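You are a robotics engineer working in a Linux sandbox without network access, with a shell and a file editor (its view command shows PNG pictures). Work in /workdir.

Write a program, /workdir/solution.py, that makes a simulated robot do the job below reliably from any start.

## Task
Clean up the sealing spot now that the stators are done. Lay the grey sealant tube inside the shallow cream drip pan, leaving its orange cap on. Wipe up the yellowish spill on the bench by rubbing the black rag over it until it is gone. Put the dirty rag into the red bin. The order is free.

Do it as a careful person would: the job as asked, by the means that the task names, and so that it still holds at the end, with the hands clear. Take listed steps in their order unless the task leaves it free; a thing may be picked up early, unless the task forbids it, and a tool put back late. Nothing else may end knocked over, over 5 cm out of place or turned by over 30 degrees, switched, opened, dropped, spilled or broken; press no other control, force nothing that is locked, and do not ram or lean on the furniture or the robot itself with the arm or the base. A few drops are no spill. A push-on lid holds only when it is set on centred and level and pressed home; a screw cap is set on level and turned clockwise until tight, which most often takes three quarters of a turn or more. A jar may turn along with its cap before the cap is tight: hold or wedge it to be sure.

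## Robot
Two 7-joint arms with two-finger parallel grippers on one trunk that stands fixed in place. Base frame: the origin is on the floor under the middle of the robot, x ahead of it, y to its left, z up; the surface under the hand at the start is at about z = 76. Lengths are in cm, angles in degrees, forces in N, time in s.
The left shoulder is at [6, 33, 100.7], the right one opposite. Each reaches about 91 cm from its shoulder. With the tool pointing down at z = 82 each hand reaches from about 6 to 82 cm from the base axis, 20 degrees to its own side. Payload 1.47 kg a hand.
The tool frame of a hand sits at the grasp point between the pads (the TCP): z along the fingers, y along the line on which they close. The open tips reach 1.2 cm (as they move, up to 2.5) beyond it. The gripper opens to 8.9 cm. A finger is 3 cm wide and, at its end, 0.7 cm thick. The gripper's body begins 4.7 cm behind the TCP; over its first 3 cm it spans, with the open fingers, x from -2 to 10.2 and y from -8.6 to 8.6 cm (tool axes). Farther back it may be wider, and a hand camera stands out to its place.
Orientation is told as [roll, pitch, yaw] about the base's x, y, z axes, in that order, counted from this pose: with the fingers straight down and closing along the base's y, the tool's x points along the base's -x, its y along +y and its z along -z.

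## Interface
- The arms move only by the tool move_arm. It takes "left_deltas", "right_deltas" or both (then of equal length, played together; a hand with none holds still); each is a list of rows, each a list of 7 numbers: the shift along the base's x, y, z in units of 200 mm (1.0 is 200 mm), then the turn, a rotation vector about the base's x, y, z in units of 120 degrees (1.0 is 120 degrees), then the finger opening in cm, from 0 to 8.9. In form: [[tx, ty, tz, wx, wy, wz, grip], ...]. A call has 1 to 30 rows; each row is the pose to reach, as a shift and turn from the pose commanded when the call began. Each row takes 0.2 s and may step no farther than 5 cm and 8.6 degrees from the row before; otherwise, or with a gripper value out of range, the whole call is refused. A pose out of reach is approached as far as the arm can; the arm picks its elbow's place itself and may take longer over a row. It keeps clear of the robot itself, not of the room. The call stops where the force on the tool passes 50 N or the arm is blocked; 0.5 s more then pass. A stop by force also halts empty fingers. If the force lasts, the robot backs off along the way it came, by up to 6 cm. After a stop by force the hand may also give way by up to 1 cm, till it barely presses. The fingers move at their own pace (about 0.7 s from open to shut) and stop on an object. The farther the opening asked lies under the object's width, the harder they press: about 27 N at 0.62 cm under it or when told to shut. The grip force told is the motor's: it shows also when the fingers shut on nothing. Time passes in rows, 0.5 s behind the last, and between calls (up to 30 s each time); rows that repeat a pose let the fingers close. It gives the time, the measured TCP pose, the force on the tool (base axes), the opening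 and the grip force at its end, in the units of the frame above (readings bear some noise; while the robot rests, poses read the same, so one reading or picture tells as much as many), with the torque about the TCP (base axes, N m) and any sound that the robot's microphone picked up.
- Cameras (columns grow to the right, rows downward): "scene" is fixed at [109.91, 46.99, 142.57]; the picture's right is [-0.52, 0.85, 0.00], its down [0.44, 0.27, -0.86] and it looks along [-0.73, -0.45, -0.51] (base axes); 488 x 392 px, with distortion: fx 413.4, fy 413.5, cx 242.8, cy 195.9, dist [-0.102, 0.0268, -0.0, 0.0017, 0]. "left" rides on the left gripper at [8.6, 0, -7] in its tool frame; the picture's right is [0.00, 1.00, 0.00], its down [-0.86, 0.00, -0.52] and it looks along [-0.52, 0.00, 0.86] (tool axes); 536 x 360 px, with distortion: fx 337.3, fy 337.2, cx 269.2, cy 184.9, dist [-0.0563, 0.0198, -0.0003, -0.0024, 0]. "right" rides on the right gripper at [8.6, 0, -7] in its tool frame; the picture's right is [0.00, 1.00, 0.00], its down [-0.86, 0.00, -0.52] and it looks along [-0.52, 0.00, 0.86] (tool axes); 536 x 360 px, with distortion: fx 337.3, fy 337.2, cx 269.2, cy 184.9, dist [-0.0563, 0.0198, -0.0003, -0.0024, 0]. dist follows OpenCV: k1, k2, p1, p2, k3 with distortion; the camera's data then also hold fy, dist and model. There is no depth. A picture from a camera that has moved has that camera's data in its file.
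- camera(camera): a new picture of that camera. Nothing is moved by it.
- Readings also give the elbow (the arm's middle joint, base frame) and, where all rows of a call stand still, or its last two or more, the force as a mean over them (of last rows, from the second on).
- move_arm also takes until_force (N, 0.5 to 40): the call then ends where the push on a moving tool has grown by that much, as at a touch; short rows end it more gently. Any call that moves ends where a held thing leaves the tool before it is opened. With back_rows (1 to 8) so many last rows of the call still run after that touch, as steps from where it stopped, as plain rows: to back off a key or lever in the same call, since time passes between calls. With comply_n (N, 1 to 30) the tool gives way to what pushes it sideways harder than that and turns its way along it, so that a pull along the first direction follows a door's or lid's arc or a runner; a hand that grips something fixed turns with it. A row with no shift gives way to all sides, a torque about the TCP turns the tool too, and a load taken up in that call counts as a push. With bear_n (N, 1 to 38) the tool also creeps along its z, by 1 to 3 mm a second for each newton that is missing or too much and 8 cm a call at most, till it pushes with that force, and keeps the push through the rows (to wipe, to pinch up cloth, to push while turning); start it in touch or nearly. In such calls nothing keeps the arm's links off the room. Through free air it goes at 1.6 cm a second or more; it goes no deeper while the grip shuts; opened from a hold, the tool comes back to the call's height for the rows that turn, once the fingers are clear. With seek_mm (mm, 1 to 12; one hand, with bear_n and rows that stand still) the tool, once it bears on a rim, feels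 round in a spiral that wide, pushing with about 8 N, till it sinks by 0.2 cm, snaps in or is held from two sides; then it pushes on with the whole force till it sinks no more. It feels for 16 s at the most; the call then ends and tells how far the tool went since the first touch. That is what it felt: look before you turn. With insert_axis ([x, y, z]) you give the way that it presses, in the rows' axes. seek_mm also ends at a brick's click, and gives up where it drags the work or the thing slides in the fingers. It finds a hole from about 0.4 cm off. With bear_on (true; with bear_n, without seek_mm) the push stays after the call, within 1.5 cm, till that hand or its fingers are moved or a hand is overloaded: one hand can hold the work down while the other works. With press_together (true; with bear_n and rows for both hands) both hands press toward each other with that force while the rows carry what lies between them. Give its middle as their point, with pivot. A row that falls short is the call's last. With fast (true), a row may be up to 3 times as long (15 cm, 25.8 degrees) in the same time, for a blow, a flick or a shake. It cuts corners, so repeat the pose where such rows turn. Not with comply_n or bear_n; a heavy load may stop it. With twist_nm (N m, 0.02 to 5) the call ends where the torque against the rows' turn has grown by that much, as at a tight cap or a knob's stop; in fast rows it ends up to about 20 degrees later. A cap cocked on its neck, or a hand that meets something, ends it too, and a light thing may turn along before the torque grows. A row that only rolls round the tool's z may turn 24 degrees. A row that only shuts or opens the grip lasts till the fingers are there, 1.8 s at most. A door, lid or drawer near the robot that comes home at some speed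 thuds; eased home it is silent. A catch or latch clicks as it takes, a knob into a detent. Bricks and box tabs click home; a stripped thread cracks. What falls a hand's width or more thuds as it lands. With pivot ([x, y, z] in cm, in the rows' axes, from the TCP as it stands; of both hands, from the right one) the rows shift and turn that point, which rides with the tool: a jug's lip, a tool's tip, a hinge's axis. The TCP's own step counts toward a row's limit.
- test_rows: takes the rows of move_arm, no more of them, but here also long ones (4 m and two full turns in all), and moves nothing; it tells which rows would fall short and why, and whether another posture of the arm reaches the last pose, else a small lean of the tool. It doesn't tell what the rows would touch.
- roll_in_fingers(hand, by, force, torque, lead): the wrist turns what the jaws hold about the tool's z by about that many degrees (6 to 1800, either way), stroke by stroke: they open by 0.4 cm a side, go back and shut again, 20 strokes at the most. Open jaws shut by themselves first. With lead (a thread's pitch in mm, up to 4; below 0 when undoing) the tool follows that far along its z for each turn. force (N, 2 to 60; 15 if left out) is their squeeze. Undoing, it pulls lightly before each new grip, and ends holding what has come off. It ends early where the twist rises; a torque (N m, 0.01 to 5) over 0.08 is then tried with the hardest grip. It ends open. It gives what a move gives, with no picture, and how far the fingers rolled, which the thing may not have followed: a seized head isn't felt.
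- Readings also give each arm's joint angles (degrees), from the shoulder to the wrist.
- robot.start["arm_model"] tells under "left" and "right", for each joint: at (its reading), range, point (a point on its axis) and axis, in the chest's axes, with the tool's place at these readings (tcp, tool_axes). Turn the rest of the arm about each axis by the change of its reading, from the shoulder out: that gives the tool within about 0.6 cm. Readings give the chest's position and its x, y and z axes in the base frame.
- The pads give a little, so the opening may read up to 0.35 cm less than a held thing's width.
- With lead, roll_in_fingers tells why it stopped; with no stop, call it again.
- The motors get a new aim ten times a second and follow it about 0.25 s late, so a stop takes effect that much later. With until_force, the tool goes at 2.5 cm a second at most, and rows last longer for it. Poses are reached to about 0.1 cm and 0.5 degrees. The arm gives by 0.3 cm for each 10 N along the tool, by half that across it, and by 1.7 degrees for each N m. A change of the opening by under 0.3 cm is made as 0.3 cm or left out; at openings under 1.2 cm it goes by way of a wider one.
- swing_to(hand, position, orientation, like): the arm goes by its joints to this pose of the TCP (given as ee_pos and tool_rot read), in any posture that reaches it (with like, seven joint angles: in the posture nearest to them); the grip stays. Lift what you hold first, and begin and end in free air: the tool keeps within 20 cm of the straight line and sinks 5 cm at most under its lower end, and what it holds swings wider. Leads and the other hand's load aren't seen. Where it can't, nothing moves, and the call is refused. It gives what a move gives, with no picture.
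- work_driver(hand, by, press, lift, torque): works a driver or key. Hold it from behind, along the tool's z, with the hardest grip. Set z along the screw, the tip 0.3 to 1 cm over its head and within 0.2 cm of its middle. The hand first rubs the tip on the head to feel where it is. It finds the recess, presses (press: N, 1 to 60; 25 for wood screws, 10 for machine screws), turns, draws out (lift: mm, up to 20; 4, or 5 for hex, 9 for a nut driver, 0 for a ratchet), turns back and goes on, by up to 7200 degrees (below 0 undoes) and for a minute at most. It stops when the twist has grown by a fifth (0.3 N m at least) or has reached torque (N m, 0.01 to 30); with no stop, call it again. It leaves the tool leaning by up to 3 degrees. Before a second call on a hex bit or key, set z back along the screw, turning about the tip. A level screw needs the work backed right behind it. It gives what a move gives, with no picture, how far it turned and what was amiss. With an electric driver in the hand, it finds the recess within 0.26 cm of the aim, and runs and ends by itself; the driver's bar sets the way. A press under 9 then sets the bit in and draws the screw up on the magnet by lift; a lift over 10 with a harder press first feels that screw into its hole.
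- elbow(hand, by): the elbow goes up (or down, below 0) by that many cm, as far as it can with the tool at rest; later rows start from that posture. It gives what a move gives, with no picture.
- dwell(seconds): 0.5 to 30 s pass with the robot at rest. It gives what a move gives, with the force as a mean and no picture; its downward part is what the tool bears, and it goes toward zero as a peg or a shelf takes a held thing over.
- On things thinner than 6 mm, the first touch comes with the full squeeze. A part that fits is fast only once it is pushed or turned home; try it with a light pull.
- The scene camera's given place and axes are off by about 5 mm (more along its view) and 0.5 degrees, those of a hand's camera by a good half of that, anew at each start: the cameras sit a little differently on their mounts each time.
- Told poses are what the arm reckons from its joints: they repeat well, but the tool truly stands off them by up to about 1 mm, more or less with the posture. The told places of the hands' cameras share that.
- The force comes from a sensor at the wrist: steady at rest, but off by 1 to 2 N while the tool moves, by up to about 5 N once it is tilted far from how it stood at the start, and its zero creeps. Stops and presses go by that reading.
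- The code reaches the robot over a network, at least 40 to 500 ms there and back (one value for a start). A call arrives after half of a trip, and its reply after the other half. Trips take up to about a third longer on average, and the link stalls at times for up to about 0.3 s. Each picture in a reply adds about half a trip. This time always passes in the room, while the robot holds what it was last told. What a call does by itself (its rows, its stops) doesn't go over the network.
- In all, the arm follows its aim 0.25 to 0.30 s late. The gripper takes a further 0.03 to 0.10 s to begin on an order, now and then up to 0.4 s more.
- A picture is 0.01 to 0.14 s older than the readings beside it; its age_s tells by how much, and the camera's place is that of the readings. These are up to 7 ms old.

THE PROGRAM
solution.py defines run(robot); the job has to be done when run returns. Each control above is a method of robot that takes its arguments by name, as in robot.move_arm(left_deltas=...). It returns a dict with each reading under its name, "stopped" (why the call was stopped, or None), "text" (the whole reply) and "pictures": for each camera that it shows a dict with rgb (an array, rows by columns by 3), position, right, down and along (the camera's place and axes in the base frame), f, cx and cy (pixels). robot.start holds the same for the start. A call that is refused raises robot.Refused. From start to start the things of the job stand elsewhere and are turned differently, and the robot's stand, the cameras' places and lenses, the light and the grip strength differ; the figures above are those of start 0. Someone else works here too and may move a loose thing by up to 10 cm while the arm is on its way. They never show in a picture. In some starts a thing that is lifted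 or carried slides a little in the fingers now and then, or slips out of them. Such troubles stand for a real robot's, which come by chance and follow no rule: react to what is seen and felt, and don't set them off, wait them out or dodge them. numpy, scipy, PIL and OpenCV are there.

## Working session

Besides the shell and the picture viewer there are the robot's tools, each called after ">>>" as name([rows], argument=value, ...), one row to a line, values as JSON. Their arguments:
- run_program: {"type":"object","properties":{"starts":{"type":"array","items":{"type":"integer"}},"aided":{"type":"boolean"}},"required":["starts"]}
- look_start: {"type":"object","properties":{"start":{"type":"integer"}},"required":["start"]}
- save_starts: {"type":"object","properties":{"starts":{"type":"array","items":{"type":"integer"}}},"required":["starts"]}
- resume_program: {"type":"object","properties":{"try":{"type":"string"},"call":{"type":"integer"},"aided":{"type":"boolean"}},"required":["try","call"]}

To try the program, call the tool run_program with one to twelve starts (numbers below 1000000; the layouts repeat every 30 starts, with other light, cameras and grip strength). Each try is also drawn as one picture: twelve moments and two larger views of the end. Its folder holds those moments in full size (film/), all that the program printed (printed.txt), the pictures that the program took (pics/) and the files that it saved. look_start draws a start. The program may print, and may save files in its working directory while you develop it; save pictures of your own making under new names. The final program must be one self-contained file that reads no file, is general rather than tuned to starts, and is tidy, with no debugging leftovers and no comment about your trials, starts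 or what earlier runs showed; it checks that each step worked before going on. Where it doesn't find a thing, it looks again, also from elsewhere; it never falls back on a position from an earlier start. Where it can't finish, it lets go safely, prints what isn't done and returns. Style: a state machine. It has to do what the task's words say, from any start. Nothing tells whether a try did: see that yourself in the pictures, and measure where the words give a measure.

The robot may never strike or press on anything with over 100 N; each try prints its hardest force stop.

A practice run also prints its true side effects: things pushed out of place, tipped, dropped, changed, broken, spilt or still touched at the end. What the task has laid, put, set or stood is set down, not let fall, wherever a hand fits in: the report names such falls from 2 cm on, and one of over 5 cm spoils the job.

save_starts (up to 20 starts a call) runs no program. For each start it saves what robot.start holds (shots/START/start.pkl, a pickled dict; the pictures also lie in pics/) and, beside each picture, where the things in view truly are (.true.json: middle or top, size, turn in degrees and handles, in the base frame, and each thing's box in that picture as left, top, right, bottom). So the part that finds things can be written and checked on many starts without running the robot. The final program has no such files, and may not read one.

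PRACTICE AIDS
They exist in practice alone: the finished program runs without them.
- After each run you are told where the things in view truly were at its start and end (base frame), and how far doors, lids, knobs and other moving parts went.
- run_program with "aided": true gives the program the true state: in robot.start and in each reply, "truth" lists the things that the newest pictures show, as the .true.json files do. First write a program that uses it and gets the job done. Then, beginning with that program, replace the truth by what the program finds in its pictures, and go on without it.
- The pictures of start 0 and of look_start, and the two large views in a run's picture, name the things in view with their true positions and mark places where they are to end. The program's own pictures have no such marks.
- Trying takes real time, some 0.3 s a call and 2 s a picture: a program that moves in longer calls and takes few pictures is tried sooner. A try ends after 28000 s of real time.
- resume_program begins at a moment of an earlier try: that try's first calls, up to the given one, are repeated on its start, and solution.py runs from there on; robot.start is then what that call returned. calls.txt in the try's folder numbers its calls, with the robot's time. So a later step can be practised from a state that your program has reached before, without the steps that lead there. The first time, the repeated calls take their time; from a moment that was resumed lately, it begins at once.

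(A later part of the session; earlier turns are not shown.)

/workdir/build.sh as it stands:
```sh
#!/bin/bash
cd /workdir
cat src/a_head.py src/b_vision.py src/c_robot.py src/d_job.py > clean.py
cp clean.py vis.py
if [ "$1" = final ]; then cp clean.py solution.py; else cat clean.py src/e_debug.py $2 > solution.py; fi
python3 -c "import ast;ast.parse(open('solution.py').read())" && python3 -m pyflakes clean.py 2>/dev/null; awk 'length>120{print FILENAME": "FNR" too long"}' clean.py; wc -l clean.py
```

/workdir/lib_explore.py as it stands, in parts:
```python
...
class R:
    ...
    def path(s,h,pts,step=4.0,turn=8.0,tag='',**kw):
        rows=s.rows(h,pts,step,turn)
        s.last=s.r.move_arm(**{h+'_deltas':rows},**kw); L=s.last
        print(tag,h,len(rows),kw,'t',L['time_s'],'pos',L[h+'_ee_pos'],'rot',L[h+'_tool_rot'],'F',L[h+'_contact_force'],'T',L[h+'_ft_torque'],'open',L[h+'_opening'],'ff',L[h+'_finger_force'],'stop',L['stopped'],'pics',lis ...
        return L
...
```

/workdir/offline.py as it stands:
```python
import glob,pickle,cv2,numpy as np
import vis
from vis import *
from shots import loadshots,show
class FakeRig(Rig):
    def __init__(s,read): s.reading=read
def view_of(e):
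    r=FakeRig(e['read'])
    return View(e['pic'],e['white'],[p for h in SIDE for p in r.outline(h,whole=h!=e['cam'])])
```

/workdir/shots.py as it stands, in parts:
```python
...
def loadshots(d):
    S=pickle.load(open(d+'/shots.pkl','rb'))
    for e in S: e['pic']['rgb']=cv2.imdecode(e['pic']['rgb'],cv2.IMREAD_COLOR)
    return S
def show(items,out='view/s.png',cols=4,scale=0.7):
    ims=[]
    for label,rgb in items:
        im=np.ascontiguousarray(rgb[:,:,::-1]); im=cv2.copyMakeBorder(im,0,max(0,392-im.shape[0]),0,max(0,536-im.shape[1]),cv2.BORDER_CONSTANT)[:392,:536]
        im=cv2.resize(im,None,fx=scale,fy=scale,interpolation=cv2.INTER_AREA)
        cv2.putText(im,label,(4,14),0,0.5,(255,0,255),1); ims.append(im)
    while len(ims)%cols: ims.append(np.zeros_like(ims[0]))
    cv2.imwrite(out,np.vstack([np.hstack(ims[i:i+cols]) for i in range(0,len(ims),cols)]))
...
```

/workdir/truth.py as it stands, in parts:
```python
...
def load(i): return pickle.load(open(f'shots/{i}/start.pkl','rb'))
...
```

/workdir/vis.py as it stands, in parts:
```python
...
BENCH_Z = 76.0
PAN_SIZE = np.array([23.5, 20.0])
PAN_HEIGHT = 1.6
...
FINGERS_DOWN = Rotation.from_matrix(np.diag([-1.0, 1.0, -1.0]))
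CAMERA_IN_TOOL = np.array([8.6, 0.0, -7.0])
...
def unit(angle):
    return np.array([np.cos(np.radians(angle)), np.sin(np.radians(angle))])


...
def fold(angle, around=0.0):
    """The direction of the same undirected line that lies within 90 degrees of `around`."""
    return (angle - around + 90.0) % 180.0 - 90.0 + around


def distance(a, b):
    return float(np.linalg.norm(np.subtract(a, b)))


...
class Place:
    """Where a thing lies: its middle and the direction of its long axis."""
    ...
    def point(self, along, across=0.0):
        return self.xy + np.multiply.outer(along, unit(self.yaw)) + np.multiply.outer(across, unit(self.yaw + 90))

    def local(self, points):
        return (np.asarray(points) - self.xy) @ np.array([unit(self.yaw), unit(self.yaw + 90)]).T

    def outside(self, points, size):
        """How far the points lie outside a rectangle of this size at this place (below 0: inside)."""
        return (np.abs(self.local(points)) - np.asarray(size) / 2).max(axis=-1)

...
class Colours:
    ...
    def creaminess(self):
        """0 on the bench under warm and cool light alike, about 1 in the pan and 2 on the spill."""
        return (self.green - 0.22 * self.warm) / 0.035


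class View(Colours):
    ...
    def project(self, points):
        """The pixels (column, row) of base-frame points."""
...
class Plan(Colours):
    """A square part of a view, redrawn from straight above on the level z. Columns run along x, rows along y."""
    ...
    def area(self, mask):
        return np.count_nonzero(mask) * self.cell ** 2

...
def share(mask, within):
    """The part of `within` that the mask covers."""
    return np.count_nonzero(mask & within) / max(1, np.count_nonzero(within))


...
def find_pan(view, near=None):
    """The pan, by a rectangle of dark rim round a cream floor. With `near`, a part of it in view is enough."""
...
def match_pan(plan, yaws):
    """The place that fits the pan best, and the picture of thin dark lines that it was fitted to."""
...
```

```bash
cd /workdir && ./build.sh final && cat > rep2019.py <<'E'
from offline import *
import json,sys
D='runs/024_start2019/pics/'
def pic(n):
    j=json.load(open(D+n+'.json')); j['rgb']=cv2.imread(D+n+'.png')[:,:,::-1].copy(); return j
S=loadshots('runs/025_start2019')
white={e['cam']:e['white'] for e in S}
ap=[e for e in S if e['tag']=='approach_tube' and e['cam']=='scene'][0]
pan=Place(np.array([57.7,-14.0]),-89.0); out=[]
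def reading(hand_pic):
    j=pic(hand_pic); r=dict(ap['read'])
    ax=np.array([j['right'],j['down'],j['along']]); T=np.array([[0,1,0],[-0.857,0,-0.515],[-0.515,0,0.857]])
    R=ax.T@T; Rr=Rotation.from_matrix(R)
    r['right_ee_pos']=(np.array(j['position'])-Rr.apply(CAMERA_IN_TOOL)).tolist()
    r['right_tool_rot']=(Rr*FINGERS_DOWN.inv()).as_euler('xyz',degrees=True).tolist()
    return r
for n,h in (('012_scene','013_right'),('013_right','013_right'),('035_scene','036_right'),('036_right','036_right'),('061_scene','062_right'),('062_right','062_right'),('117_scene','118_right'),('118_right','118_right'),('129_scene','130_right'),('130_right','130_right'),('133_scene','134_right'),('134_right','134_right')):
    cam=n[4:]; p=pic(n); e=dict(pic=p,white=white[cam],cam=cam,read=reading(h))
    v=view_of(e); a=find_pan(v,pan); b=find_pan(v); print(n,a,b,np.round(e['read']['right_ee_pos'],1))
    im=p['rgb'].copy(); im[~v.clear]=(im[~v.clear]*[1,0.6,0.6]).astype(np.uint8)
    sg=np.array([[1,1],[1,-1],[-1,-1],[-1,1]])*PAN_SIZE/2
    if a: cv2.polylines(im,[v.project(np.c_[a.point(sg[:,0],sg[:,1]),np.full(4,77.4)]).astype(np.int32)],True,(0,255,0),1)
    out.append((n,im))
show(out,cols=4,scale=0.7)
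E
python3 rep2019.py; cat shots.py
```

```text
1330 clean.py
012_scene None None [ 40.9 -22.8  82.5]
013_right None None [ 40.9 -22.8  82.5]
035_scene None None [ 40.3 -18.7  82.6]
036_right Place(xy=array([ 39.45, -30.75]), yaw=np.float64(-85.0)) None [ 40.3 -18.7  82.6]
061_scene None None [ 40.5 -18.5  82.5]
062_right Place(xy=array([ 39.45, -30.25]), yaw=np.float64(-84.0)) None [ 40.5 -18.5  82.5]
117_scene None None [ 41.7 -17.6  82.5]
118_right None None [ 41.7 -17.6  82.5]
129_scene None None [ 41.5 -17.6  84.1]
130_right None None [ 41.5 -17.6  84.1]
133_scene None None [ 43.2 -30.6  84.2]
134_right None None [ 43.2 -30.6  84.2]
import pickle,sys,cv2,numpy as np,glob
def loadshots(d):
    S=pickle.load(open(d+'/shots.pkl','rb'))
    for e in S: e['pic']['rgb']=cv2.imdecode(e['pic']['rgb'],cv2.IMREAD_COLOR)
    return S
def show(items,out='view/s.png',cols=4,scale=0.7):
    ims=[]
    for label,rgb in items:
        im=np.ascontiguousarray(rgb[:,:,::-1]); im=cv2.copyMakeBorder(im,0,max(0,392-im.shape[0]),0,max(0,536-im.shape[1]),cv2.BORDER_CONSTANT)[:392,:536]
        im=cv2.resize(im,None,fx=scale,fy=scale,interpolation=cv2.INTER_AREA)
        cv2.putText(im,label,(4,14),0,0.5,(255,0,255),1); ims.append(im)
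    while len(ims)%cols: ims.append(np.zeros_like(ims[0]))
    cv2.imwrite(out,np.vstack([np.hstack(ims[i:i+cols]) for i in range(0,len(ims),cols)]))
if __name__=='__main__':
    d=sys.argv[1]; tags=sys.argv[2].split(','); cams=sys.argv[3].split(',') if len(sys.argv)>3 else ['left','right','scene']
    lo=int(sys.argv[4]) if len(sys.argv)>4 else 0
    show([(f"{e['n']} {e['tag']} {e['cam']}",e['pic']['rgb']) for e in loadshots(d) if (e['tag'] in tags or tags==['all']) and e['cam'] in cams and e['n']>=lo][:16])
```

```bash
cd /workdir && cat > panfeat.py <<'E'
from offline import *
import re, json, sys, pickle
from multiprocessing import Pool
cv2.setNumThreads(1)
def feats(view, near):
    z = BENCH_Z + PAN_HEIGHT - 0.2
    rough, _ = match_pan(Plan(view, z, near.xy, 28.0, 0.5), near.yaw + np.arange(-24, 25, 4.0))
    plan = Plan(view, z, rough.xy, 18.0, 0.25)
    pan, ridge = match_pan(plan, rough.yaw + np.arange(-3, 4, 1.0))
    edge = pan.outside(plan.xy, PAN_SIZE)
    rim, floor = np.abs(edge + 0.25) < 0.3, (edge < -1) & plan.clear & (plan.light > 0.55)
    if not floor.any() or not (rim&plan.clear).any(): return pan,None
    loc=np.abs(pan.local(plan.xy))-PAN_SIZE/2
    ends=loc[...,0]>loc[...,1]
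    L=lambda m: plan.area(m)/0.6
    cr=plan.creaminess()
    around=(edge>0.8)&(edge<2.5)&plan.clear&(plan.light>0.55)
    f=dict(rim=share(plan.clear,rim),ridge=ridge[rim & plan.clear].mean() - ridge[floor].mean(),cream=float(np.median(cr[floor])),
       cream25=float(np.percentile(cr[floor],25)),floor=plan.area(floor),around=float(np.median(cr[around])) if around.any() else np.nan,
       a=L(rim&ends&(ridge>0.4)),b=L(rim&~ends&(ridge>0.4)))
    return pan,f
def one(d):
    out=[]
    try: S=loadshots(d); L=open(d+'/log.txt').read()
    except Exception: return out
    m=np.array([[float(x) for x in t] for t in re.findall(r'pan \(([-\d.]+),([-\d.]+),([-\d]+)\)',L)])
    if len(m)<3 or np.ptp(m[1:,:2],axis=0).max()>1.2: return out
    b=Place(np.median(m[:,:2],axis=0),float(m[2,2]))
    rng=np.random.default_rng(1)
    cnt={}
    for e in S:
        if e['tag'] not in('approach_tube','take_tube','lay_tube','wipe','take_rag','check_spill') or e['cam']=='left': continue
        k=(e['tag'],e['cam']); cnt[k]=cnt.get(k,0)+1
        if cnt[k]>3: continue
        v=view_of(e)
        for j in range(2):
            near=b if j==0 else Place(b.xy+rng.uniform(4,10)*unit(rng.uniform(0,360)),b.yaw+rng.uniform(-10,10))
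            p,f=feats(v,near)
            if f: out.append(dict(f,d=d,n=e['n'],tag=e['tag'],cam=e['cam'],j=j,err=distance(p.xy,b.xy),dyaw=abs(fold(p.yaw-b.yaw))))
    return out
if __name__=='__main__':
    ds=sorted(os.path.dirname(p) for p in glob.glob('runs/*/shots.pkl')) if (os:=__import__('os')) else 0
    with Pool(2) as P: R=[r for o in P.map(one,ds,1) for r in o]
    pickle.dump(R,open('panfeat.pkl','wb')); print(len(ds),len(R),len({r['d'] for r in R}))
E
time python3 panfeat.py
```

```text
72 1228 68
real	1m23.784s
user	2m40.746s
sys	0m2.372s
```

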